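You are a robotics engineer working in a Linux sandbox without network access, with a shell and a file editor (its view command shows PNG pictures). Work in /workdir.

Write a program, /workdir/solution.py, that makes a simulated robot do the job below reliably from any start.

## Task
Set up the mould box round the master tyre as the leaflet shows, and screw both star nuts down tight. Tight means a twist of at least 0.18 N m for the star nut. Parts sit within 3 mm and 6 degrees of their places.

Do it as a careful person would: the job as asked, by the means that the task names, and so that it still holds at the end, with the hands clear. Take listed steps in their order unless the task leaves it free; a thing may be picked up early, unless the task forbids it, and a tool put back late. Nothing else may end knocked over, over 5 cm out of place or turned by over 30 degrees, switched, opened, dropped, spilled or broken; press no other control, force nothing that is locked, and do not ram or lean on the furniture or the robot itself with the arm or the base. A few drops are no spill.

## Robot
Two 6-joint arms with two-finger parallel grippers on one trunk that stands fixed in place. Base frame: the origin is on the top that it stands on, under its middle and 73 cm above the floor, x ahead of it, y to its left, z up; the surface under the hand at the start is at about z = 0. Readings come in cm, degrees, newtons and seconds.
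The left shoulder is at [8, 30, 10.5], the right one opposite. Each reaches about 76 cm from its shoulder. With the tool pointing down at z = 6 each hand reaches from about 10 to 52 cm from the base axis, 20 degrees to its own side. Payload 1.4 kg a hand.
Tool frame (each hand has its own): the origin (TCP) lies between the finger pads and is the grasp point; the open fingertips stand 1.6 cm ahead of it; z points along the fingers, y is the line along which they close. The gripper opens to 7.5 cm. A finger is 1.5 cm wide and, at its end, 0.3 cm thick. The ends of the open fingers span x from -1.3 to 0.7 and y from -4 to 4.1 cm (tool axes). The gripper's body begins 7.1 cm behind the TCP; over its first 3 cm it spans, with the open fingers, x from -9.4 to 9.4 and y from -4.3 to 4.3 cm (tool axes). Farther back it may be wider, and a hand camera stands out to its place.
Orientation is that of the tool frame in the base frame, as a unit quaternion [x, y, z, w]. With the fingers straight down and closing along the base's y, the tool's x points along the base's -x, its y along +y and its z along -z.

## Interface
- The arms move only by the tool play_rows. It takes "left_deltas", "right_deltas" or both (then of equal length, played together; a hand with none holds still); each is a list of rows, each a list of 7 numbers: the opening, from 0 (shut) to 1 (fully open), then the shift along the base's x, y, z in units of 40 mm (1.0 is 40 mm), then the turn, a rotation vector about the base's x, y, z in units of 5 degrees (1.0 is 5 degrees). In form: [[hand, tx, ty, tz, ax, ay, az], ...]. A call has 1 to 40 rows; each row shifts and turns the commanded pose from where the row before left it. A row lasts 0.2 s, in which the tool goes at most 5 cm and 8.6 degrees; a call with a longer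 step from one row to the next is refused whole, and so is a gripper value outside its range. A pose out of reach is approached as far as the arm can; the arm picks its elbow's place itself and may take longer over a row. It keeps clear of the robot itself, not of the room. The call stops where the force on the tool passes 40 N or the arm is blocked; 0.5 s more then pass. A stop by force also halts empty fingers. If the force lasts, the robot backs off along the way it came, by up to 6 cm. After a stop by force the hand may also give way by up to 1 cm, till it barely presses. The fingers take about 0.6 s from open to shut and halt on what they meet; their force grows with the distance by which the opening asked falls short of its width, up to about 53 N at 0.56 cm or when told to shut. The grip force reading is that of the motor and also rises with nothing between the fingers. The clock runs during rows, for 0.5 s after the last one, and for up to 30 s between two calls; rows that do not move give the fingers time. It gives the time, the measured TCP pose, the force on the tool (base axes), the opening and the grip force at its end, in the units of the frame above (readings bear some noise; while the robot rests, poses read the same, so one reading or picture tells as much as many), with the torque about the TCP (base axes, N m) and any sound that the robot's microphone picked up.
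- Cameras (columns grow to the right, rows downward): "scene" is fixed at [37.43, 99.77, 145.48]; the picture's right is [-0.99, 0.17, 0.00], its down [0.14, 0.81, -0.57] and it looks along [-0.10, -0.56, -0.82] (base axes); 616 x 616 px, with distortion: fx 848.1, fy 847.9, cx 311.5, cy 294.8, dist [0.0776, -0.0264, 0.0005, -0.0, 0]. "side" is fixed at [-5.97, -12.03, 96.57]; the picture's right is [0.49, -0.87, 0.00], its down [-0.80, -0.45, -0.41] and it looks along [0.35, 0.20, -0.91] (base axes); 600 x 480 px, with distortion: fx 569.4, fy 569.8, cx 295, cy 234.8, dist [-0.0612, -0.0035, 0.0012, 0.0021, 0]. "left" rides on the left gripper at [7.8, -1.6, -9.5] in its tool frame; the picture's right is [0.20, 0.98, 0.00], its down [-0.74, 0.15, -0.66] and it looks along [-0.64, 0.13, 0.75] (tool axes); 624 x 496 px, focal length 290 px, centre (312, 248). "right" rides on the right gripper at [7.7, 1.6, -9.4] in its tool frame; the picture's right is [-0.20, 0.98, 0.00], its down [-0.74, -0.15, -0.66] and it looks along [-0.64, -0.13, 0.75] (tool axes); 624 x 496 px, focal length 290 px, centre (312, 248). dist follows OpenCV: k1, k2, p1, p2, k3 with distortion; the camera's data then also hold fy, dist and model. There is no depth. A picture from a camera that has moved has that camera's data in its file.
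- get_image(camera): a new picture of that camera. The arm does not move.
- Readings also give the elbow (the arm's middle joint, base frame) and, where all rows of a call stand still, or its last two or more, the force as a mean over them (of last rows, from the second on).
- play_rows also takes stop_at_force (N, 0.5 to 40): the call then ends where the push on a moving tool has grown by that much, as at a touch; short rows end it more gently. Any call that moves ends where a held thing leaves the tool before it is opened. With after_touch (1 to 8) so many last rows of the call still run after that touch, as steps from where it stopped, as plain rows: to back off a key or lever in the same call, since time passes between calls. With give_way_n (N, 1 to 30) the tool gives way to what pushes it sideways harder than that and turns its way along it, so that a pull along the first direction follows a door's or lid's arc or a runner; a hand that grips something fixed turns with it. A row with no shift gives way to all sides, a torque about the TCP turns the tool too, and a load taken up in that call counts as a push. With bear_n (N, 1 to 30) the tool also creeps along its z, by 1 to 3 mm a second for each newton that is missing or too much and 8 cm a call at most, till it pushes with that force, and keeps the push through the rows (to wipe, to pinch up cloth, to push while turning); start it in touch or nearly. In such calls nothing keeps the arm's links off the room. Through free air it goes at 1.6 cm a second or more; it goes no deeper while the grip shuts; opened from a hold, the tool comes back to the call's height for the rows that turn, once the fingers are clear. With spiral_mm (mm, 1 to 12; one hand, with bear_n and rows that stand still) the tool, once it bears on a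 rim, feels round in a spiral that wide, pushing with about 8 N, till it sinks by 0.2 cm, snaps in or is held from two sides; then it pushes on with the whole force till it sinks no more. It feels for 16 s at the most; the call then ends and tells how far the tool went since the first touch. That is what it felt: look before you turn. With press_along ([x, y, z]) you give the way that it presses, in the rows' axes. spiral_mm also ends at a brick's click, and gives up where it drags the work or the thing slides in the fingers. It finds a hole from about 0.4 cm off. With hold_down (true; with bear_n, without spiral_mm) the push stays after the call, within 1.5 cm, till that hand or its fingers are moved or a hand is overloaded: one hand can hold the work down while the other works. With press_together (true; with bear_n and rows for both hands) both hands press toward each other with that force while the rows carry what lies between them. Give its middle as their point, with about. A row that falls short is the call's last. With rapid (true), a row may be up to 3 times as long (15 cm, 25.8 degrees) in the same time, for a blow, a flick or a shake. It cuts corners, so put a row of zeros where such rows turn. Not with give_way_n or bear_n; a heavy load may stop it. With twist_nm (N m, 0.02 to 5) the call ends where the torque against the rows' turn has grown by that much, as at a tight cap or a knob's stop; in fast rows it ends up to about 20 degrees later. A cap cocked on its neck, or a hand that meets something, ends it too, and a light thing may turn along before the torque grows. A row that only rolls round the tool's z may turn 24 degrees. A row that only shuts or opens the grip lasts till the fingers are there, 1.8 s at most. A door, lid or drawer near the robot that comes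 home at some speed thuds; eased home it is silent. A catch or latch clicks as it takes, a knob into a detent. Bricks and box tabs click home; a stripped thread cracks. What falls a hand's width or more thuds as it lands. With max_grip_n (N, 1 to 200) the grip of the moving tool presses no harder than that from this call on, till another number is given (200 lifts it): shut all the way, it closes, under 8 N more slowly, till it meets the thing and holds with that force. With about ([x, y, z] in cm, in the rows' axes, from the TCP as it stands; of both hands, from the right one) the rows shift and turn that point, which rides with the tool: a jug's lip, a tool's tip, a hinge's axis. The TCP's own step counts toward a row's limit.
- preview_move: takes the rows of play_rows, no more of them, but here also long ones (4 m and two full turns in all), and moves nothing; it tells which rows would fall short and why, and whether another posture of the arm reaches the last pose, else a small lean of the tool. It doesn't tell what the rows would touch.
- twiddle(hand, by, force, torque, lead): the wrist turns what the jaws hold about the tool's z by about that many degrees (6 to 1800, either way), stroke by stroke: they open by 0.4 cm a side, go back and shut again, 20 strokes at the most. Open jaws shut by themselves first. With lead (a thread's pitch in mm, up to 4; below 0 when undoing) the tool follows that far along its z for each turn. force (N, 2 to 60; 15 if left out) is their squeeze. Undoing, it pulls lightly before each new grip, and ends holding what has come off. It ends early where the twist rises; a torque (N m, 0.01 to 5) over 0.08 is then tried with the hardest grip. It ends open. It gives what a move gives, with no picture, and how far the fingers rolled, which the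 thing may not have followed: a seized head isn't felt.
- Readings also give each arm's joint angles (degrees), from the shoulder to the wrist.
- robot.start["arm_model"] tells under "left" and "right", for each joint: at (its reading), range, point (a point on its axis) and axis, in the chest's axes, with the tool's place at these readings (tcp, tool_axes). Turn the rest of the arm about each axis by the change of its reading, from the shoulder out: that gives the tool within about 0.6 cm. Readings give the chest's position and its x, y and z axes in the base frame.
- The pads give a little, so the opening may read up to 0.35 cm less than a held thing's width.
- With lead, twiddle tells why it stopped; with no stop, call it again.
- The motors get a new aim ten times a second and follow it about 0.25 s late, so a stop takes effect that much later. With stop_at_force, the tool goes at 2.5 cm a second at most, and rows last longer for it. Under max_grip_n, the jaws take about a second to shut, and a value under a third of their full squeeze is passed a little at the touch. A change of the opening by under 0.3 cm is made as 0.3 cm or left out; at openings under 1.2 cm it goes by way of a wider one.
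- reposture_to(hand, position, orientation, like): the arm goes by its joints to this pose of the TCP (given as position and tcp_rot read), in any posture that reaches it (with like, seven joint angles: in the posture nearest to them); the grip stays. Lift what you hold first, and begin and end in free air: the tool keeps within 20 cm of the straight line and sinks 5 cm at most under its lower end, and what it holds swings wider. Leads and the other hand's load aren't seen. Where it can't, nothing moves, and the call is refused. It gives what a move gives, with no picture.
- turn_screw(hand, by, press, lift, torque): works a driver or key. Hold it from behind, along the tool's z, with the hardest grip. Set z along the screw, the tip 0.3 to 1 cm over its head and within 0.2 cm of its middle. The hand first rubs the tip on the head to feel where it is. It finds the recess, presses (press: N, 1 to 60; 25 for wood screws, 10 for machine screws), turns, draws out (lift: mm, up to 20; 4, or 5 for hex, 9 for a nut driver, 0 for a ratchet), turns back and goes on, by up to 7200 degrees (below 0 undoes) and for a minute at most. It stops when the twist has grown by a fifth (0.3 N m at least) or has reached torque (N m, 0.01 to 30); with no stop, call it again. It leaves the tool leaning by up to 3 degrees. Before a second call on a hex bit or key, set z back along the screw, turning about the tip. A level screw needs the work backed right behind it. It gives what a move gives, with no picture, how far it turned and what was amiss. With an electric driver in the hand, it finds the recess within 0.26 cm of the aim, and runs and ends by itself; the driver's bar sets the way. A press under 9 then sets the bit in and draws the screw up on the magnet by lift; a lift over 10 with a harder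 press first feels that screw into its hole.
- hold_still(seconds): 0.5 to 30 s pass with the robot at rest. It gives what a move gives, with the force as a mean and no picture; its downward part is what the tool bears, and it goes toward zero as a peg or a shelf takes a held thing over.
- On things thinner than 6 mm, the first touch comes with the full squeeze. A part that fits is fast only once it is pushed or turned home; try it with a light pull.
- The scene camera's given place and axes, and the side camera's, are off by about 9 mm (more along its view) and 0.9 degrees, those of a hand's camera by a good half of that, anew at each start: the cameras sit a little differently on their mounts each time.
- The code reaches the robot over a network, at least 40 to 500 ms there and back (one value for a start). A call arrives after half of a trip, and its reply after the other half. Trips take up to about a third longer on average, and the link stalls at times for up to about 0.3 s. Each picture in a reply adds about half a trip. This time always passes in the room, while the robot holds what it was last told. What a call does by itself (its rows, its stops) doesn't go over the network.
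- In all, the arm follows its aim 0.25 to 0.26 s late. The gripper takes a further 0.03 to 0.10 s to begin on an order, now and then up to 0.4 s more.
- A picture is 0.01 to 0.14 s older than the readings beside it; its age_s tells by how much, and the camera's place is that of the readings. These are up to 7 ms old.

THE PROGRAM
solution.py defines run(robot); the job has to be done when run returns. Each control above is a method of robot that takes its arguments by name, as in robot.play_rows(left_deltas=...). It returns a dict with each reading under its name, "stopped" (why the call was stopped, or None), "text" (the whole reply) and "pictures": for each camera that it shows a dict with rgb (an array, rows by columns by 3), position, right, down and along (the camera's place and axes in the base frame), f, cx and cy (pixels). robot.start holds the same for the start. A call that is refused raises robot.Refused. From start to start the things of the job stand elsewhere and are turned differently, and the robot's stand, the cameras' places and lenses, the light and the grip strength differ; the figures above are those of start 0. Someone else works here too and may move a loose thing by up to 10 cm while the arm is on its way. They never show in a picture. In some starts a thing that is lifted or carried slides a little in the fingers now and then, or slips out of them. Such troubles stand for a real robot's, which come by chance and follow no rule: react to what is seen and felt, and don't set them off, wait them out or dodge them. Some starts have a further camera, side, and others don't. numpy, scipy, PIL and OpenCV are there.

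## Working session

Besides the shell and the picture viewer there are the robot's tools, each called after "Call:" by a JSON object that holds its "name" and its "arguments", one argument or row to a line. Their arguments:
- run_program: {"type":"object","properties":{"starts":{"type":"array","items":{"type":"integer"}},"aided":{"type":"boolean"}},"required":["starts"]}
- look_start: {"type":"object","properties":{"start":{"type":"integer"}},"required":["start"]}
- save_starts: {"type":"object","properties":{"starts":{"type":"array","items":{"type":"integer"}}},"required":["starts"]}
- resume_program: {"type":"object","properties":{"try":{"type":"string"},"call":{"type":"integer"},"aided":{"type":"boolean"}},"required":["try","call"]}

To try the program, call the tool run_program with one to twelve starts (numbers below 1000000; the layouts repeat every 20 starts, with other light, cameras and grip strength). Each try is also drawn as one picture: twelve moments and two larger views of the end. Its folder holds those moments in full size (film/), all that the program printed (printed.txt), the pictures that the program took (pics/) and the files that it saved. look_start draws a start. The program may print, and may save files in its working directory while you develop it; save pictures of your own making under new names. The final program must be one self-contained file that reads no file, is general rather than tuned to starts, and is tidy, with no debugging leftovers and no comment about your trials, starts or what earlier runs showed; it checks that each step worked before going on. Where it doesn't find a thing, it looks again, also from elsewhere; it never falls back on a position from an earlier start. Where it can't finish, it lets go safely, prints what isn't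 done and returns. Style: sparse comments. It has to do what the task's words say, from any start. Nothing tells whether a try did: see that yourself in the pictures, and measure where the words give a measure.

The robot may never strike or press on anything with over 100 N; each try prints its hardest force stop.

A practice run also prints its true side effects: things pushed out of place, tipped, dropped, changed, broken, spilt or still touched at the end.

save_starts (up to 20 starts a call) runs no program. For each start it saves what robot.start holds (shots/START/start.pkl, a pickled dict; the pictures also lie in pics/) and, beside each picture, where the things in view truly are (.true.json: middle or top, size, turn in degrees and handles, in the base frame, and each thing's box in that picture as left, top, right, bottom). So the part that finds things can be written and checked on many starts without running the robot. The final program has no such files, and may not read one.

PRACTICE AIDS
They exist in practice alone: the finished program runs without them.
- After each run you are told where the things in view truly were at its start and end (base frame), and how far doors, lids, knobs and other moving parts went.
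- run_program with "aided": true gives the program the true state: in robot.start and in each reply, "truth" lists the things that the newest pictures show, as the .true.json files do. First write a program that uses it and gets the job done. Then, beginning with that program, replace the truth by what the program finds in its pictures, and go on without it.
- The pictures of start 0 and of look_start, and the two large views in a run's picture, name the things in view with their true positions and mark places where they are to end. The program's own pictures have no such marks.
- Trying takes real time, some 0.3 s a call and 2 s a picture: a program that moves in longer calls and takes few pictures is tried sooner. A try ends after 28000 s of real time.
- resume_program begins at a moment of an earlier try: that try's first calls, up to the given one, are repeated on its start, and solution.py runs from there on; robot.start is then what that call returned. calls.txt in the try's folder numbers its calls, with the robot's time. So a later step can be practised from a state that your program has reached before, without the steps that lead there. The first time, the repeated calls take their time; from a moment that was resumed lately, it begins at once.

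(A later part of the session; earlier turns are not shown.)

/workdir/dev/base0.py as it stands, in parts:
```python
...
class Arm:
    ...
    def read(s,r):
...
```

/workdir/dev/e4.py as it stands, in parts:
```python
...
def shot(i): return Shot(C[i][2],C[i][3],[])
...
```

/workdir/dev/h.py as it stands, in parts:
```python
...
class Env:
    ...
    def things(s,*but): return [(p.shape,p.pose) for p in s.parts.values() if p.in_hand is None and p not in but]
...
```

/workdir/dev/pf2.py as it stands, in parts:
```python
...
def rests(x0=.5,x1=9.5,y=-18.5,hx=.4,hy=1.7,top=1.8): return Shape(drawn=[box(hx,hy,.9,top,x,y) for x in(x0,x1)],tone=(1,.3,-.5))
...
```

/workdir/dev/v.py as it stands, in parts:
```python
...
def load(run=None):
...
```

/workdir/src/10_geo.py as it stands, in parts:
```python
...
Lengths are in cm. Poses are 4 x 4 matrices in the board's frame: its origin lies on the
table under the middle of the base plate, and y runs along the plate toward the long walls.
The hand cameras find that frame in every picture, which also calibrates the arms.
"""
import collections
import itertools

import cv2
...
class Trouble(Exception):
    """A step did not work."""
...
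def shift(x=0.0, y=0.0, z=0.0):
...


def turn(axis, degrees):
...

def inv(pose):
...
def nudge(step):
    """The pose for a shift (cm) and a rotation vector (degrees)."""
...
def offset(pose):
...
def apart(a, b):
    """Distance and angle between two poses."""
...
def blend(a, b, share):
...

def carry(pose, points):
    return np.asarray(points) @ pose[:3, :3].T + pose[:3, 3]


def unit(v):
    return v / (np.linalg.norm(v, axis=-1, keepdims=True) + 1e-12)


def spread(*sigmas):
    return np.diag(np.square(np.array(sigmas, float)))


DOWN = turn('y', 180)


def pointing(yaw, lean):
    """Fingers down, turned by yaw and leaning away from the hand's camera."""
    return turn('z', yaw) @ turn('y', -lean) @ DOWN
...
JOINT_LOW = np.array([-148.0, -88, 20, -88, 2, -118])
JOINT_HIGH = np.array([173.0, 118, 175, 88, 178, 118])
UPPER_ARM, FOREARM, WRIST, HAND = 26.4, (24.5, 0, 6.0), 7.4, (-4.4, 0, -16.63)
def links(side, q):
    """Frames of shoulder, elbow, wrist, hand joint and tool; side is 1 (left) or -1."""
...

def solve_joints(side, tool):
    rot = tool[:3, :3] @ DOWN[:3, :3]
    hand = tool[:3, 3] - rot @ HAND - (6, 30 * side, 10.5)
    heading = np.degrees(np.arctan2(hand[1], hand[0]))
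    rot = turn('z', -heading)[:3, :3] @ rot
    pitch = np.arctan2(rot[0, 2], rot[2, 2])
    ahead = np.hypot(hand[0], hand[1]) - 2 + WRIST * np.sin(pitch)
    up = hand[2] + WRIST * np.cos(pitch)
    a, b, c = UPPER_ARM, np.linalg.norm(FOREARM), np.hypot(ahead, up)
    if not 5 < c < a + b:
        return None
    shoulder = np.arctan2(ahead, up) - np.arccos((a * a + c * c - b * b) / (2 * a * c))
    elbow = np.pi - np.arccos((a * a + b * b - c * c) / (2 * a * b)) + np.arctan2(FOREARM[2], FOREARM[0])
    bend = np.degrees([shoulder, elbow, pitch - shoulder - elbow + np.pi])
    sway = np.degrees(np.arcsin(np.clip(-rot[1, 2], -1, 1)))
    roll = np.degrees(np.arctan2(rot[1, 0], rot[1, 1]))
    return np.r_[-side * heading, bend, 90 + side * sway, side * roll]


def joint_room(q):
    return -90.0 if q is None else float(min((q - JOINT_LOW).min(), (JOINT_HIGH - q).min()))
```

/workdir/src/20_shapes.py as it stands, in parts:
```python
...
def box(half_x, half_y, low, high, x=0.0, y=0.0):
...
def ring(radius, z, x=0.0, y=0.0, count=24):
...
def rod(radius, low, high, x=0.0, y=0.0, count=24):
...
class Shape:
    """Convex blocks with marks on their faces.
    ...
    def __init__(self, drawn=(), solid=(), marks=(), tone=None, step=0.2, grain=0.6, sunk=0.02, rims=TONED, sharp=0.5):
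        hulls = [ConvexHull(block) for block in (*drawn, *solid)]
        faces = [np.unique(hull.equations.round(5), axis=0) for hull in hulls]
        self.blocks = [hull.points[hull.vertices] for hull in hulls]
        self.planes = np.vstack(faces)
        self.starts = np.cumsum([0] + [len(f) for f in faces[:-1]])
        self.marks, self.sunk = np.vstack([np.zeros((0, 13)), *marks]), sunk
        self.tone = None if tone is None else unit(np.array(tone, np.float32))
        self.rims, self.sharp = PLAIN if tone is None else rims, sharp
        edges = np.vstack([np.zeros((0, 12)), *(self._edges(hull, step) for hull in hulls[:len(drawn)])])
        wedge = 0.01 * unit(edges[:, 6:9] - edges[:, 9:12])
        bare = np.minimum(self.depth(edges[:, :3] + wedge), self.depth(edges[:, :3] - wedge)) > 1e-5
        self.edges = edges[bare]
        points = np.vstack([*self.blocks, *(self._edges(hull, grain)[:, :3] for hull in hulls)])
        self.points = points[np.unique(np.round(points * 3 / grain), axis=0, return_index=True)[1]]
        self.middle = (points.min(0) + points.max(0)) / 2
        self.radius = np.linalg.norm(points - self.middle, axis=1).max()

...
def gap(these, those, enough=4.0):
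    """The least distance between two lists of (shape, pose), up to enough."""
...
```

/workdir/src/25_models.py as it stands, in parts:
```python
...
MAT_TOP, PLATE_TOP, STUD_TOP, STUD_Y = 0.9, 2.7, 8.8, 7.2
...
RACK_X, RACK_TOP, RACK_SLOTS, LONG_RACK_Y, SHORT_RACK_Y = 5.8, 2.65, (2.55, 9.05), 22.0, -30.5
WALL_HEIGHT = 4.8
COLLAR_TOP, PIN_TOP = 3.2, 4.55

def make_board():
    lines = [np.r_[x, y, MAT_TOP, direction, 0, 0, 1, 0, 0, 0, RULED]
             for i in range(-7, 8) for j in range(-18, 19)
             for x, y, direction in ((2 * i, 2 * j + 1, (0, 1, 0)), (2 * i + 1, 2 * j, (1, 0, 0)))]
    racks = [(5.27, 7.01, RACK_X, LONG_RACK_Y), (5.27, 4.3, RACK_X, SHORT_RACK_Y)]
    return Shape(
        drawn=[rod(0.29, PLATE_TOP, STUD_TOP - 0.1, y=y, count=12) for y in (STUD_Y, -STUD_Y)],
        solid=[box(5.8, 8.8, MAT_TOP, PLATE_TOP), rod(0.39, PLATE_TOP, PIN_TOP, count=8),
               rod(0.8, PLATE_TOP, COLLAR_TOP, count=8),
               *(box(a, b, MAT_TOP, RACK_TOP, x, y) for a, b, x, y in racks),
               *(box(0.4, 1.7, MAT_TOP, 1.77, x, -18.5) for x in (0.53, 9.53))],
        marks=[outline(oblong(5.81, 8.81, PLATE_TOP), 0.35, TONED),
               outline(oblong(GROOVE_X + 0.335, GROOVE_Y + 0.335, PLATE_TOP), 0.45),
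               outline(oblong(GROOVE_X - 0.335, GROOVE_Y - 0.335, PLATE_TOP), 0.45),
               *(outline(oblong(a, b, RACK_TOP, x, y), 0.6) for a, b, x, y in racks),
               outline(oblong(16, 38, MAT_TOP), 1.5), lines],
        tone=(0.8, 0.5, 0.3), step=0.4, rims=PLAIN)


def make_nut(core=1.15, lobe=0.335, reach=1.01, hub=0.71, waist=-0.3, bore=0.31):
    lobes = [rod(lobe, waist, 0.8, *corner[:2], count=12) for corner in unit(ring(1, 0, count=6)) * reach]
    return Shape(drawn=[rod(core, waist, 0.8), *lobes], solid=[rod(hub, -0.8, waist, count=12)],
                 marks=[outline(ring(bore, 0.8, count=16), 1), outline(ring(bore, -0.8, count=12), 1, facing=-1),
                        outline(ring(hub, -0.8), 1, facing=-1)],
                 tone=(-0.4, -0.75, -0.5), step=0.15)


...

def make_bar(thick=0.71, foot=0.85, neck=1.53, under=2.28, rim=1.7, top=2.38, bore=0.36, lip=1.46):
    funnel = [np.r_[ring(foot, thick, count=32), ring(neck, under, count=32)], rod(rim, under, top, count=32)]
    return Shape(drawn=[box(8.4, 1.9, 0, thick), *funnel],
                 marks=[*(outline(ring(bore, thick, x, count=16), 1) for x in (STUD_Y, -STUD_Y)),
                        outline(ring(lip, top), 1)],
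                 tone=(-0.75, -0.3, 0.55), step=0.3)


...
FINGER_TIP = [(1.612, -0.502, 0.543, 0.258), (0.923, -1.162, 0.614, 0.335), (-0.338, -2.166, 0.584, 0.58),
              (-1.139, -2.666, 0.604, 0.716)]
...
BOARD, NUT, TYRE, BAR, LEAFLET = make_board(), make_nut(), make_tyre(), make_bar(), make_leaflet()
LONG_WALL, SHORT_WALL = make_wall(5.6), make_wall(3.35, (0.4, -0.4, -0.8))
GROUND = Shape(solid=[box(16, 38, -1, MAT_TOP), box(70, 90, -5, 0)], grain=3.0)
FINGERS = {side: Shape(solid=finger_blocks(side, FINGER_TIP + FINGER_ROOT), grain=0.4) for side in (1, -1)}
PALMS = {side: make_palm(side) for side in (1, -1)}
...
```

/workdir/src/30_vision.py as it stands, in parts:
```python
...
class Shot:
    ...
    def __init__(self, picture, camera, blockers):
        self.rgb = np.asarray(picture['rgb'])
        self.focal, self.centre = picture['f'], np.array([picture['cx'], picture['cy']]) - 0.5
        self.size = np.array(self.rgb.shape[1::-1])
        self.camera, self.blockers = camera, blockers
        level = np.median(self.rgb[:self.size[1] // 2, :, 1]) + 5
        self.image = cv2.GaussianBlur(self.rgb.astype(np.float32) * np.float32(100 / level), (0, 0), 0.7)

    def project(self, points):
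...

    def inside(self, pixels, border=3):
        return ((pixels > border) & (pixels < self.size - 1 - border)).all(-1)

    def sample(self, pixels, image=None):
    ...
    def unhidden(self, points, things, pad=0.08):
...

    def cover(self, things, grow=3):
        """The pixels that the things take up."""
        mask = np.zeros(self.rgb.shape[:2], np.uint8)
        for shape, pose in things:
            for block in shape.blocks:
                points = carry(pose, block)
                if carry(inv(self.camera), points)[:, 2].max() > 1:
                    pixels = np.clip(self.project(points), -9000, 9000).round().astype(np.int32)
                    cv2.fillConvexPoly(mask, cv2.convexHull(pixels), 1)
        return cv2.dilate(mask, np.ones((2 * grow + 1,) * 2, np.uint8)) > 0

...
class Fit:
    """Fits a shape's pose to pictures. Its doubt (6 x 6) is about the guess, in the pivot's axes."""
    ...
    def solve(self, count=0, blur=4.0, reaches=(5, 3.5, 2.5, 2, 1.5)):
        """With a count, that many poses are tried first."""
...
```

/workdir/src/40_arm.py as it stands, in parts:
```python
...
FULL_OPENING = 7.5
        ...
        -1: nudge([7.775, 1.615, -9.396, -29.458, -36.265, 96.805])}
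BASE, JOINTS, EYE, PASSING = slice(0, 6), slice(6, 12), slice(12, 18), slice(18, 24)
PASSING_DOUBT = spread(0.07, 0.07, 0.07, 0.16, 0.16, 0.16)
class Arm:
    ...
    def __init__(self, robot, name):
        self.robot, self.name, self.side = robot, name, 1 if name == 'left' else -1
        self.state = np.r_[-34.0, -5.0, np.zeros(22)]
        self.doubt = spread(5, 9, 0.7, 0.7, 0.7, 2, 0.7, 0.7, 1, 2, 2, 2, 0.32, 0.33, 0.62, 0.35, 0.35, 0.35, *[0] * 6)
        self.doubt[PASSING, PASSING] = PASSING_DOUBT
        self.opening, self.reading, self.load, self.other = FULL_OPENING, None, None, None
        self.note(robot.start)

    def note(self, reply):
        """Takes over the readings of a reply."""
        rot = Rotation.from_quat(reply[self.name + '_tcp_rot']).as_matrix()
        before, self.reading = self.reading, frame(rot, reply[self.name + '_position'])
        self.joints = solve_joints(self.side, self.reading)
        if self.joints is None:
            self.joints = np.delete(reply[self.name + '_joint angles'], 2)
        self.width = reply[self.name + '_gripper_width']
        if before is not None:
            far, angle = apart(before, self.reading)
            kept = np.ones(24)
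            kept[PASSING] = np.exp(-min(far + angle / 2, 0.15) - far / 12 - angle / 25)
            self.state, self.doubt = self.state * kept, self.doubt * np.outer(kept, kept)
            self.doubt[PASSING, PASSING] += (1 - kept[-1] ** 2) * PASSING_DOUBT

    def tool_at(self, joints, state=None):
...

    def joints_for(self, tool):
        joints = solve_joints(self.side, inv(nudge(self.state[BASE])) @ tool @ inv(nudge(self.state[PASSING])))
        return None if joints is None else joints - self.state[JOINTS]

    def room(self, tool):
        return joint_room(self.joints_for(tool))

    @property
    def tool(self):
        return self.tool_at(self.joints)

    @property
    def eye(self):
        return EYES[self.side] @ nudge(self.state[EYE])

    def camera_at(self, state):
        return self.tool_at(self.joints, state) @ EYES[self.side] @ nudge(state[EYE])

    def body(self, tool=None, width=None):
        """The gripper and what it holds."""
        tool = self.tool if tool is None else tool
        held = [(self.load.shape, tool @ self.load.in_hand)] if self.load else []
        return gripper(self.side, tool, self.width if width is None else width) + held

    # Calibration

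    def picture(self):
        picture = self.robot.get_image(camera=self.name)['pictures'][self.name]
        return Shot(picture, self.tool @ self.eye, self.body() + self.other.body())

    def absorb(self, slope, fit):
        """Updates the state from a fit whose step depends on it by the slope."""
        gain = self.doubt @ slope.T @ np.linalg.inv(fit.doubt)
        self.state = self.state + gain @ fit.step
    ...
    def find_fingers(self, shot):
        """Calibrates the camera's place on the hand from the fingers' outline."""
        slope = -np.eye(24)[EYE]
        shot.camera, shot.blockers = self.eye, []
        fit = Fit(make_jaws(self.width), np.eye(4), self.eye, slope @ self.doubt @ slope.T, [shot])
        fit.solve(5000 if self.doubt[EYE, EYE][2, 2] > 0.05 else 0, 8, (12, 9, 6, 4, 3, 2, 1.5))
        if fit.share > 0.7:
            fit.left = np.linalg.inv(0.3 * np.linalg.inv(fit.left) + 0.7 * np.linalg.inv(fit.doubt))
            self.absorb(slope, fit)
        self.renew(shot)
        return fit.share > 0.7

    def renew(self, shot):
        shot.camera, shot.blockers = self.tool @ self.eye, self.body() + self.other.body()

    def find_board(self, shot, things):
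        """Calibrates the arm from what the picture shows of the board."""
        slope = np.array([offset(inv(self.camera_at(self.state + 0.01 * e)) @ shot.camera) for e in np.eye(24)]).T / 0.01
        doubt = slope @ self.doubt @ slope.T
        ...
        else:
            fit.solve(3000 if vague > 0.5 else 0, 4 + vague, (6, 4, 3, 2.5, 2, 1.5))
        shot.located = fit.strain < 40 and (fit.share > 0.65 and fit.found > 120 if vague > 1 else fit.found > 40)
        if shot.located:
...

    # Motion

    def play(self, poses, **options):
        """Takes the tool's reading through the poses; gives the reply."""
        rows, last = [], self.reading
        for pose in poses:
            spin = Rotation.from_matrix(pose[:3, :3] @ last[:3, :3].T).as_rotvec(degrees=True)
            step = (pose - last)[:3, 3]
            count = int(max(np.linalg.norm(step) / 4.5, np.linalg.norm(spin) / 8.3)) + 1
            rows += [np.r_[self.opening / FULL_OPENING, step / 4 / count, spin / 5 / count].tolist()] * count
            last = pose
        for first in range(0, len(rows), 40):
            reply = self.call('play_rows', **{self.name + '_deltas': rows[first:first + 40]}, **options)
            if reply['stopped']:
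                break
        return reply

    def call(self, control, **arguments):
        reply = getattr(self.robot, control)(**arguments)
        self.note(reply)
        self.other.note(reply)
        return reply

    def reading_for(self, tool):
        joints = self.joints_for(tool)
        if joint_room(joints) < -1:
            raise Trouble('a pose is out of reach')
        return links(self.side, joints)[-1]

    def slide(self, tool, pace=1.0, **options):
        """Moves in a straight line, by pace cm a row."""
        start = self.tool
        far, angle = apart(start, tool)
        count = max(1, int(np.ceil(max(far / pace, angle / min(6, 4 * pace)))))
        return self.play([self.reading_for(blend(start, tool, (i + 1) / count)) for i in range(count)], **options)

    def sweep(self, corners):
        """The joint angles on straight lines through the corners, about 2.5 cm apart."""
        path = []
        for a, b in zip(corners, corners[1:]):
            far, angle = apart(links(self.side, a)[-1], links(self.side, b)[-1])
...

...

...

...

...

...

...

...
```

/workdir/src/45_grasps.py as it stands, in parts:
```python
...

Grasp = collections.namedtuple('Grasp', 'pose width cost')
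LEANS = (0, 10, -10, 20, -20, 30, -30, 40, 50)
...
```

```bash
cd /workdir; mkdir -p old; cp -r src old/src1; rm src/45_grasps.py
python - <<'E'
s=open('src/10_geo.py').read()
a=s.index("def solve_joints");
s=s[:a]+'''def solve_joints(side, tool):
    """Joint angles for a pose or a stack of poses; NaN where out of reach."""
    rot = tool[..., :3, :3] @ DOWN[:3, :3]
    x, y, z = np.moveaxis(tool[..., :3, 3] - rot @ HAND - (6, 30 * side, 10.5), -1, 0)
    heading = np.arctan2(y, x)
    cos, sin = np.cos(heading)[..., None], np.sin(heading)[..., None]
    forward, across = cos * rot[..., 0, :] + sin * rot[..., 1, :], cos * rot[..., 1, :] - sin * rot[..., 0, :]
    pitch = np.arctan2(forward[..., 2], rot[..., 2, 2])
    ahead, up = np.hypot(x, y) - 2 + WRIST * np.sin(pitch), z + WRIST * np.cos(pitch)
    a, b, c = UPPER_ARM, np.linalg.norm(FOREARM), np.hypot(ahead, up)
    with np.errstate(invalid='ignore', divide='ignore'):
        shoulder = np.arctan2(ahead, up) - np.arccos((a * a + c * c - b * b) / (2 * a * c))
        elbow = np.pi - np.arccos((a * a + b * b - c * c) / (2 * a * b)) + np.arctan2(FOREARM[2], FOREARM[0])
    sway, roll = np.arcsin(np.clip(-across[..., 2], -1, 1)), np.arctan2(across[..., 0], across[..., 1])
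    joints = -side * heading, shoulder, elbow, pitch - shoulder - elbow + np.pi, np.pi / 2 + side * sway, side * roll
    return np.degrees(np.stack(joints, -1))


def joint_room(joints):
    """Degrees to the nearest joint limit."""
    return np.nan_to_num(np.minimum(joints - JOINT_LOW, JOINT_HIGH - joints).min(-1), nan=-90.0)


'''
s=s.replace('''def carry(pose, points):
    return np.asarray(points) @ pose[:3, :3].T + pose[:3, 3]
''','''def carry(pose, points):
    return np.asarray(points) @ pose[:3, :3].T + pose[:3, 3]


def carry_all(poses, points):
    return points @ poses[..., :3, :3].swapaxes(-1, -2) + poses[..., None, :3, 3]


def about(point, move):
    return shift(*point) @ move @ shift(*-np.asarray(point))


def swing(a, b):
    """The least turn that takes one direction to another."""
    axis = np.cross(a, b)
    return nudge(np.r_[0, 0, 0, unit(axis) * np.degrees(np.arctan2(np.linalg.norm(axis), np.dot(a, b)))])
''')
s=s.replace("DOWN = turn('y', 180)","STILL, DOWN, UP = np.eye(4), turn('y', 180), np.array([0.0, 0, 1])")
open('src/10_geo.py','w').write(s)

s=open('src/20_shapes.py').read()
s=s.replace('''        self.middle = (points.min(0) + points.max(0)) / 2
''','''        self.corners = points[ConvexHull(np.vstack(self.blocks)).vertices]
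        self.middle = (points.min(0) + points.max(0)) / 2
''')
open('src/20_shapes.py','w').write(s)

s=open('src/25_models.py').read()
s=s.replace('''    lobes = [rod(lobe, waist, 0.8, *corner[:2], count=12) for corner in unit(ring(1, 0, count=6)) * reach]
''','''    lobes = [rod(lobe, waist, 0.8, x, y, 12) for y, x, _ in unit(ring(1, 0, count=6)) * reach]
''')
s=s.replace('''FINGERS = {side''','''SUPPLIES = Shape(solid=[box(10, 20, 0, 17, 33, y) for y in (57, -57)], grain=3.0)
MOUNTS = Shape(solid=[rod(5.5, 0, 17, 6, y, 8) for y in (30, -30)] + [rod(6, 0, 60, count=8)], grain=3.0)
UPPER_LINK, LOWER_LINK = Shape(solid=[rod(3.8, 0, 29, count=8)], grain=3.0), Shape(solid=[box(15, 3.5, -2, 9, 12)], grain=3.0)
FINGERS = {side''')
s+='''

def ground_under(points):
    return MAT_TOP * (abs(points[..., :2]) < (16, 38)).all(-1)


'''
open('src/25_models.py','w').write(s)
E
cat > src/35_parts.py <<'E'


# ---------------------------------------------------------------- kinds of parts

Grasp = collections.namedtuple('Grasp', 'pose width cost')
# twins: turns that leave the shape as it is; rests: ways in which it lies; area: its range in a picture, in cm2
Kind = collections.namedtuple('Kind', 'name shape grasps twins rests colour area')
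ON_SIDE, ON_END = turn('x', 90), turn('y', 90)
HALF_TURNS = [STILL, turn('z', 180), turn('x', 180), DOWN]


def pinches(spots, leans, width, axes=STILL, reach=0.56, floor=-np.inf):
    """Grasps along the y of axes. The fingers reach past spots of x, z and cost, but not below the floor."""
    grasps = []
    for (x, z, cost), lean in itertools.product(spots, leans):
        pose = shift(x, 0, z) @ pointing(0, lean) @ shift(z=reach - FINGER_TIP[0][0])
        lowest = carry(pose, FINGERS[1].corners)[:, 2].min()
        grasps.append(Grasp(axes @ shift(z=max(0, floor - lowest)) @ pose, width, cost))
    return grasps


def wall_grasps(half):
    faces = [(x, WALL_HEIGHT / 2 - depth, abs(x) / 2 + 1.5 * (1.4 - depth))
             for x in (0, 0.8, -0.8, 1.4, -1.4, half - 1.3, 1.3 - half) for depth in (1.4, 1.0, 0.65)]
    rims = [(x, 0, 1 + abs(x) / 4) for x in (0, half / 2, -half / 2, half - 1.2, 1.2 - half)]
    return pinches(faces, range(-60, 61, 10), 0.6) + pinches(rims, range(-40, 41, 10), 4.8, ON_SIDE, floor=-0.22)


def nut_grasps():
    return [grasp for width, axes, cost in ((2.42, turn('z', 90), 0), (2.69, STILL, 1.5))
            for reach in (0.56, 0.15)
            for grasp in pinches([(0, 0.22, cost + 2 * (0.56 - reach))], range(-180, 180, 10), width, axes, reach)]


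def bar_grasps():
    spots = [(x, 0.6, abs(x) / 2) for x in (0, 1.5, -1.5, 3, -3, 6, -6)]
    return pinches(spots, range(-30, 51, 10), 3.8, floor=0.1)


# Colours are given as red, blue and brightness against the mat's, on a logarithmic scale.

def is_dark(red, blue, bright):
    return (red > 0.07) & (red - blue > 0.1) & (red - blue < 0.5) & (bright < 0.05) | (bright < -1.3) & (abs(red - blue) < 0.6)


def is_cream(red, blue, bright):
    return (red > 0.1) & (red - blue > 0.27) & (red - blue < 0.58) & (bright > -0.25)


def is_orange(red, blue, bright):
    return (red - blue > 1.15) & (bright > -1.3)


def is_blue(red, blue, bright):
    return (blue - red > 0.35) & (bright > -1.6)


def is_brass(red, blue, bright):
    return (red - blue > 0.55) & (bright > -1.0)


TYRES = Kind('tyre', TYRE, pinches([(0, 0, 0)], range(-90, 91, 10), 4.6),
             [turn('z', a) @ flip for a in range(0, 360, 20) for flip in (STILL, DOWN)], [STILL, ON_END], is_dark, (6, 30))
LONGS = Kind('long wall', LONG_WALL, wall_grasps(5.6), HALF_TURNS, [STILL, ON_SIDE, ON_END], is_cream, (7, 75))
SHORTS = Kind('short wall', SHORT_WALL, wall_grasps(3.35), HALF_TURNS, [STILL, ON_SIDE, ON_END], is_orange, (3, 45))
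BARS = Kind('bar', BAR, bar_grasps(), HALF_TURNS[:2], [STILL, DOWN, ON_SIDE], is_blue, (8, 100))
NUTS = Kind('nut', NUT, nut_grasps(), [turn('z', a) for a in range(0, 360, 60)], [STILL, DOWN, ON_END], is_dark, (1.5, 9))


class Part:
    """A loose part. Its pose is None while it is lost, and in_hand is its pose in the tool that holds it."""

    def __init__(self, kind, pose=None):
        self.kind, self.shape, self.pose = kind, kind.shape, pose
        self.in_hand, self.last_seen, self.failures = None, None, []

    def lose(self):
        self.last_seen = self.last_seen if self.pose is None else self.pose[:3, 3]
        self.pose, self.in_hand = None, None


class Seat:
    """A place for a part. On its way in, the part meets guides at the heights of the gates."""

    def __init__(self, kind, pose, gates=(), variants=None):
        self.kind, self.pose, self.gates = kind, pose, gates
        self.variants = [pose @ twin for twin in kind.twins] if variants is None else variants
        self.part, self.tight = None, 0

    def miss(self, pose):
        """Distance and angle by which a pose is off this seat."""
        if self.kind in (TYRES, NUTS):
            upright = max(twin[2, 2] * pose[:3, 2] @ self.pose[:3, 2] for twin in self.kind.twins)
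            return apart(self.pose, pose)[0], np.degrees(np.arccos(min(upright, 1)))
        return min((apart(self.pose @ twin, pose) for twin in self.kind.twins), key=lambda miss: miss[1])


def levelled(kind, pose):
    """The nearest pose in which the part rests squarely on something."""
    ups = [pose[:3, :3] @ (rest @ twin)[2, :3] for rest in kind.rests for twin in kind.twins]
    pose = about(pose[:3, 3], swing(max(ups, key=lambda up: up[2]), UP)) @ pose
    lowest = carry(pose, kind.shape.corners)[:, 2].min()
    rise = min((level - lowest for level in (ground_under(pose[:3, 3]), REST_TOP, RACK_TOP)), key=abs)
    return shift(z=rise if abs(rise) < 0.45 else 0) @ pose


def refit(shape, guesses, pivot, doubts, shots, things):
    """Fits within a tight doubt and within a loose one, which counts only where it is clearly better."""
    tight, loose = (Fit(shape, guess, pivot, spread(*doubt), shots, things).solve(count)
                    for guess, doubt, count in zip(guesses, doubts, (400, 3000)))
    return loose if loose.found > 1.12 * tight.found + 4 else tight


# ---------------------------------------------------------------- finding a part from its colour

Blob = collections.namedtuple('Blob', 'shot where reach weight')
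COMPASS = unit(ring(1, 0, count=16))[:, :2]


def find_blobs(shot, kind, scenery, known):
    """Patches of the kind's colour and size that the known things don't account for."""
    mask = kind.colour(*shot.hues)
    hidden = shot.cover([*shot.blockers, *scenery, *known])
    on_board = shot.cover([(BOARD, STILL)])
    if kind.colour is is_dark:
        mask &= ~on_board | (shot.hues[2] < -0.55)
    width = int(np.clip((0.9 if kind.colour is is_dark else 0.4) * shot.focal / shot.camera[2, 3], 3, 15)) | 1
    mask = (mask & ~hidden).astype(np.uint8)
    mask = cv2.morphologyEx(mask, cv2.MORPH_CLOSE, np.ones((3, 3), np.uint8))
    core = cv2.morphologyEx(mask, cv2.MORPH_OPEN, cv2.getStructuringElement(cv2.MORPH_ELLIPSE, (width, width)))
    count, labels = cv2.connectedComponents(mask & cv2.dilate(core, np.ones((3, 3), np.uint8)))
    hidden[:3], hidden[-3:], hidden[:, :3], hidden[:, -3:] = True, True, True, True
    blobs = []
    for label in range(1, count):
        pixels = np.argwhere(labels == label)[:, ::-1]
        where = shot.meet(pixels.mean(0), 1.6)
        if where is None or (abs(where[:2]) > (26, 56)).any():
            continue
        eye = carry(inv(shot.camera), where)
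        area = len(pixels) * (eye[2] / shot.focal) ** 2 * unit(eye)[2]
        if kind.area[0] < area < kind.area[1]:
            extent = pixels @ COMPASS.T
            beyond = np.clip(pixels[extent.argmax(0)] + 4 * COMPASS, 0, shot.size - 1).round().astype(int)
            cut, near = (m[beyond[:, 1], beyond[:, 0]] for m in (hidden, on_board))
            blobs.append(Blob(shot, where, extent.max(0) + 0.3, np.where(cut, 0.03, np.where(near, 0.4, 1))))
    return blobs


def guess_poses(kind, blobs, count=150, keep=8):
    """Poses in which the part would fill these blobs."""
    random, corners = np.random.default_rng(0), kind.shape.corners
    corners = corners[random.permutation(len(corners))[:110]]
    poses = np.array([turn('z', random.uniform(0, 360)) @ nudge(random.normal(0, (0, 0, 0, 14, 14, 0)))
                      @ kind.rests[i % len(kind.rests)] for i in range(count)])
    poses[:, :3, 3] = blobs[-1].where

    def misses(poses):
        points = carry_all(poses, corners)
        air = (points[..., 2] - ground_under(points)).min(1, keepdims=True)
        rows = [air * np.where(air > 0, 1.0, 6.0)]
        for blob in blobs:
            over = (blob.shot.project(points) @ COMPASS.T).max(1) - blob.reach
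            rows.append(over * np.where(over > 0, blob.weight, 1) / np.sqrt(1 + abs(over) / 2))
        return np.hstack(rows)

    def jogged(poses, steps):
        poses = poses.copy()
        poses[:, :3, :3] = Rotation.from_rotvec(steps[:, 3:] / kind.shape.radius).as_matrix() @ poses[:, :3, :3]
        poses[:, :3, 3] += steps[:, :3]
        return poses

    for damping in np.geomspace(20, 2, 14):
        miss = misses(poses)
        slope = np.stack([misses(jogged(poses, np.tile(0.03 * e, (count, 1)))) - miss for e in np.eye(6)], 1) / 0.03
        steps = np.linalg.solve(slope @ slope.swapaxes(1, 2) + damping * np.eye(6), -slope @ miss[..., None])
        poses = jogged(poses, np.clip(steps[..., 0], -1.5, 1.5))
    chosen = []
    for pose in poses[np.argsort(np.square(misses(poses)).sum(1))]:
        if len(chosen) < keep and all(apart(pose, other @ twin)[1] > 18 for other in chosen for twin in kind.twins):
            chosen.append(pose)
    return chosen


def hub_is_wrong(pose, shot):
    """Whether a nut shows brass where it should not, or none where it should."""
    facing = unit(shot.camera[:3, 3] - pose[:3, 3]) @ pose[:3, 2]
    end = ring(0.52, 0.8 if facing > 0 else -0.8, count=12)
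    brass = shot.sample(shot.project(carry(pose, end))[None], is_brass(*shot.hues).astype(np.float32)).mean()
    return abs(facing) > 0.3 and (brass > 0.4) != (facing < 0)


def fit_blobs(kind, blobs, things):
    """The best fit of the part's edges among the poses that would fill the blobs."""
    shots, best, best_merit = [blob.shot for blob in blobs[::-1]], None, -1
    for guess in guess_poses(kind, blobs):
        for pose, doubt in ((levelled(kind, guess), (0.3, 0.3, 0.1, 0.5, 0.5, 10)), (guess, (0.3, 0.3, 0.3, 6, 6, 10))):
            if apart(pose, guess)[1] < 25:
                fit = Fit(kind.shape, pose, shift(*pose[:3, 3]), spread(*doubt), shots, things).solve()
                merit = fit.found * (0.3 + fit.share) * (1 if pose is guess else 1.1)
                merit *= 0.5 if kind is NUTS and hub_is_wrong(fit.pose, shots[0]) else 1
                if merit > best_merit:
                    best, best_merit = fit, merit
    return best


E
python - <<'E'
s=open('/workdir/src/25_models.py').read()
s=s.replace("COLLAR_TOP, PIN_TOP = 3.2, 4.55","COLLAR_TOP, PIN_TOP, REST_TOP, BAR_THICK = 3.2, 4.55, 1.77, 0.71").replace("MAT_TOP, 1.77, x","MAT_TOP, REST_TOP, x").replace("def make_bar(thick=0.71,","def make_bar(thick=BAR_THICK,")
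open('/workdir/src/25_models.py','w').write(s)
s=open('/workdir/src/20_shapes.py').read()
s=s.replace("self.corners = points[ConvexHull(np.vstack(self.blocks)).vertices]","self.corners = points[ConvexHull(np.vstack(self.blocks)).vertices]")
open('/workdir/src/20_shapes.py','w').write(s)
s=open('/workdir/src/30_vision.py').read()
s=s.replace('''    def inside(self''','''    def meet(self, pixel, height):
        """Where the ray through a pixel comes down to a height."""
        ray = self.camera[:3, :3] @ np.r_[(pixel - self.centre) / self.focal, 1]
        return self.camera[:3, 3] + ray * (height - self.camera[2, 3]) / ray[2] if ray[2] < -0.2 else None

    def inside(self''')
s=s.replace('''    def cover(self''','''    def mat_colour(self, things):
        points = np.array([(x, y, MAT_TOP + 0.05) for x in range(-15, 16, 2) for y in range(-37, 38, 2)])
        points = points[self.inside(self.project(points))]
        points = points[self.unhidden(points, [*things, *self.blockers], 0.4)]
        return np.median(self.sample(self.project(points)[None], self.rgb)[0], 0) if len(points) > 25 else None

    @functools.cached_property
    def hues(self):
        """Red, blue and brightness against the mat's colour."""
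        ratio = np.log((cv2.GaussianBlur(self.rgb.astype(np.float32), (0, 0), 0.8) + 2) / (self.mat + 2))
        return ratio[..., 0] - ratio[..., 1], ratio[..., 2] - ratio[..., 1], ratio.mean(2)

    def cover(self''')
s=s.replace("self.camera, self.blockers = camera, blockers\n","self.camera, self.blockers, self.located, self.mat = camera, blockers, False, None\n")
s=s.replace('''                points = carry(pose, block)
                if carry(inv(self.camera), points)[:, 2].max() > 1:
                    pixels = np.clip(self.project(points), -9000, 9000).round().astype(np.int32)
''','''                points = carry(pose, block)
                if carry(inv(self.camera), points)[:, 2].max() > 1:
                    pixels = np.clip(self.project(points), -30000, 30000).round().astype(np.int32)
''')
open('/workdir/src/30_vision.py','w').write(s)
s=open('/workdir/src/10_geo.py').read()
s=s.replace("import collections\n","import collections\nimport functools\n")
open('/workdir/src/10_geo.py','w').write(s)

s=open('/workdir/src/40_arm.py').read()
s=s.replace('''        self.opening, self.reading, self.load, self.other = FULL_OPENING, None, None, None
        self.note(robot.start)
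''','''        self.opening, self.reading, self.load, self.other = FULL_OPENING, None, None, None
        self.parked, self.mat, self.grip_width = False, None, 0.0
        self.note(robot.start)
        self.aim = self.reading
''')
s=s.replace('''        if self.joints is None:
            self.joints = np.delete(reply[self.name + '_joint angles'], 2)
        self.width = reply[self.name + '_gripper_width']
''','''        if np.isnan(self.joints).any():
            self.joints = np.delete(reply[self.name + '_joint angles'], 2)
        self.width, self.torque = reply[self.name + '_gripper_width'], reply[self.name + '_wrist_torque']
''')
s=s.replace('''        return None if joints is None else joints - self.state[JOINTS]
''','''        return joints - self.state[JOINTS]
''')
s=s.replace('''    # Calibration
''','''    def limbs(self, joints=None):
        shoulder, elbow = links(self.side, self.joints if joints is None else joints)[:2]
        return [(UPPER_LINK, self.base @ shoulder), (LOWER_LINK, self.base @ elbow)]

    # Calibration
''')
s=s.replace('''    @property
    def eye(self):''','''    @property
    def base(self):
        return nudge(self.state[BASE])

    @property
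    def eye(self):''')
s=s.replace("solve_joints(self.side, inv(nudge(self.state[BASE])) @ tool","solve_joints(self.side, inv(self.base) @ tool")
s=s.replace("self.body() + self.other.body())\n","self.body() + self.other.body() + self.other.limbs())\n")
s=s.replace("self.body() + self.other.body()\n","self.body() + self.other.body() + self.other.limbs()\n")
s=s.replace('''        else:
            fit.solve(3000 if vague > 0.5 else 0''','''        elif vague > 1:
            fit.solve(10000, 4 + vague, (9, 7, 5, 4, 3, 2.5, 2, 1.5))
        else:
            fit.solve(3000 if vague > 0.5 else 0''')
s=s.replace('''            self.renew(shot)
        shot.fit, shot.vague = fit, vague
''','''            self.renew(shot)
            colour = shot.mat_colour([(BOARD, STILL), *things])
            self.mat = self.mat if colour is None else colour
        shot.mat = self.mat
        shot.fit, shot.vague = fit, vague
''')
a=s.index("    # Motion")
s=s[:a]+'''    # Motion

    def play(self, poses, **options):
        """Takes the aim of the tool's reading through the poses; tells why it was stopped, if it was."""
        rows, self.parked = [], False
        for pose in poses:
            spin = Rotation.from_matrix(pose[:3, :3] @ self.aim[:3, :3].T).as_rotvec(degrees=True)
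            step = (pose - self.aim)[:3, 3]
            count = int(max(np.linalg.norm(step) / 4.5, np.linalg.norm(spin) / 8.3)) + 1
            rows += [np.r_[self.opening / FULL_OPENING, step / 4 / count, spin / 5 / count].tolist()] * count
            self.aim = pose
        for first in range(0, len(rows), 40):
            reply = self.robot.play_rows(**{self.name + '_deltas': rows[first:first + 40]}, **options)
            self.note(reply)
            self.other.note(reply)
            if reply['stopped']:
                self.aim = self.reading
            if self.load and self.width < 0.5 * self.grip_width:
                part, self.load = self.load, None
                part.pose = self.tool @ part.in_hand
                part.lose()
                raise Trouble(f'the {part.kind.name} left the fingers')
            if reply['stopped']:
                return reply['stopped']
        return None

    def follow(self, poses):
        stopped = self.play(poses)
        if stopped:
            raise Trouble(stopped)

    def reading_for(self, tool):
        joints = self.joints_for(tool)
        if joint_room(joints) < -1:
            raise Trouble('a pose is out of reach')
        return links(self.side, joints)[-1]

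    @property
    def aimed(self):
        return self.tool_at(solve_joints(self.side, self.aim))

    def slide(self, tool, pace=1.0, free=True):
        """Moves in a straight line by pace cm a row. In free air this also makes up for the arm's lag."""
        self.aim = self.reading if free else self.aim
        start = self.aimed
        far, angle = apart(start, tool)
        count = max(1, int(np.ceil(max(far / pace, angle / min(6, 4 * pace)))))
        self.follow([self.reading_for(blend(start, tool, (i + 1) / count)) for i in range(count)])

    def steer(self, tool, point, step, gain=0.65):
        """Shifts the aim by a step and takes up part of the error of a point in the tool across that step."""
        miss = carry(tool, point) - carry(self.tool, point)
        miss -= unit(step) * (miss @ unit(step))
        spin = nudge(np.r_[0, 0, 0, 0.75 * gain * offset(tool @ inv(self.tool))[3:]])
        self.follow([self.reading_for(shift(*(step + gain * miss)) @ about(carry(self.aimed, point), spin) @ self.aimed)])

    def close_in(self, tool, point=(0, 0, 0), up=UP, within=0.07, stride=0.2):
        """Comes down on a pose in free air, in steps that each correct the last one."""
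        self.aim = self.reading
        for _ in range(12):
            miss = carry(self.tool, point) - carry(tool, point)
            height = miss @ up
            true = np.linalg.norm(miss - height * up) < within and apart(self.tool, tool)[1] < 6 * within
            if true and abs(height) < 0.12 or (self.tool - self.aimed)[:3, 3] @ up > 0.55:
                break
            self.steer(tool, point, -up * (np.clip(0.8 * height, -stride, stride) + 1e-4))

    def sweep(self, corners):
        """The joint angles on straight lines through the corners, about 2.5 cm apart."""
        path = []
        for a, b in zip(corners, corners[1:]):
            far, angle = apart(links(self.side, a)[-1], links(self.side, b)[-1])
            count = int(max(abs(b - a).max() / 5, far / 2.5, angle / 6)) + 1
            path += [a + (b - a) * (i + 1) / count for i in range(count)]
        return path

    def raised(self, joints, height):
        return np.clip(self.joints_for(shift(z=height) @ self.tool_at(joints)), JOINT_LOW + 1, JOINT_HIGH - 1)

    def route(self, goal, things):
        """A path of joint angles that keeps clear of the things."""
        def clearance(tool):
            return gap(self.body(tool), things, 2.0)

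        ends = [(tool, clearance(tool)) for tool in (self.tool, self.tool_at(goal))]

        def is_clear(joints, margin):
            tool = self.tool_at(joints)
            return clearance(tool) > min(margin, *(free - 0.25 + 0.05 * apart(tool, end)[0] for end, free in ends))

        for margin, detour in itertools.product((1.9, 0.7), ([], [np.r_[(self.joints[0] + goal[0]) / 2, PARKED[1:]]])):
            for heights in sorted(itertools.product((0, 3, 6, 10, 15), repeat=2), key=sum):
                first, last = ([self.raised(end, h)] if h else [] for end, h in zip((self.joints, goal), heights))
                if not np.isnan(first + last).any():
                    path = self.sweep([self.joints, *first, *detour, *last, goal])
                    between = [(a + b) / 2 for a, b in zip([self.joints, *path], path)]
                    if all(is_clear(joints, margin) for joints in path + between):
                        return path
        raise Trouble('no free way for the arm')

    def travel(self, goal, things):
        """Goes to a pose, or to joint angles, round the things."""
        goal = self.joints_for(goal) if goal.ndim == 2 else goal
        if joint_room(goal) < 0:
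            raise Trouble('a pose is out of reach')
        self.aim = self.reading
        self.follow([links(self.side, joints)[-1] for joints in self.route(goal, things)])
        if apart(self.tool, self.tool_at(goal))[0] > 2.5:
            raise Trouble('the arm did not get there')

    def set_opening(self, width, **options):
        self.opening = float(np.clip(width, 0, FULL_OPENING))
        self.play([self.aim], **options)


'''
s=s.replace("BASE, JOINTS, EYE","PARKED = np.array([-35.0, -20, 105, 78, 90, 0])\nBASE, JOINTS, EYE",1)
open('/workdir/src/40_arm.py','w').write(s)
E
python - <<'E'
import json,glob
for f in glob.glob('/workdir/shots/3/pics/*.true.json'):
    j=json.load(open(f));j=j if isinstance(j,list) else j.get('things',j)
    for x in j:
        if any(w in x['name'] for w in('leaf','tub','bottle','can')): print(x['name'],x['centre'],x['size'])
E
```

```text
yellow resin bottle [62.7, -42.7, 6.3] [5.2, 5.2, 12.5]
silicone tub [59.7, 49.3, 5.0] [10.0, 10.0, 10.0]
teal resin bottle [59.7, -52.2, 6.3] [5.2, 5.2, 12.5]
mould leaflet [57.7, 3.5, 13.3] [42.0, 19.3, 26.5]
primer can [61.7, 67.3, 7.9] [5.2, 5.2, 15.8]
yellow resin bottle [62.7, -42.7, 6.3] [5.2, 5.2, 12.5]
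silicone tub [59.7, 49.3, 5.0] [10.0, 10.0, 10.0]
teal resin bottle [59.7, -52.2, 6.3] [5.2, 5.2, 12.5]
mould leaflet [57.7, 3.5, 13.3] [42.0, 19.3, 26.5]
primer can [61.7, 67.3, 7.9] [5.2, 5.2, 15.8]
yellow resin bottle [62.7, -42.7, 6.3] [5.2, 5.2, 12.5]
silicone tub [59.7, 49.3, 5.0] [10.0, 10.0, 10.0]
teal resin bottle [59.7, -52.2, 6.3] [5.2, 5.2, 12.5]
mould leaflet [57.7, 3.5, 13.3] [42.0, 19.3, 26.5]
primer can [61.7, 67.3, 7.9] [5.2, 5.2, 15.8]
yellow resin bottle [62.7, -42.7, 6.3] [5.2, 5.2, 12.5]
silicone tub [59.7, 49.3, 5.0] [10.0, 10.0, 10.0]
teal resin bottle [59.7, -52.2, 6.3] [5.2, 5.2, 12.5]
mould leaflet [57.7, 3.5, 13.3] [42.0, 19.3, 26.5]
primer can [61.7, 67.3, 7.9] [5.2, 5.2, 15.8]
```

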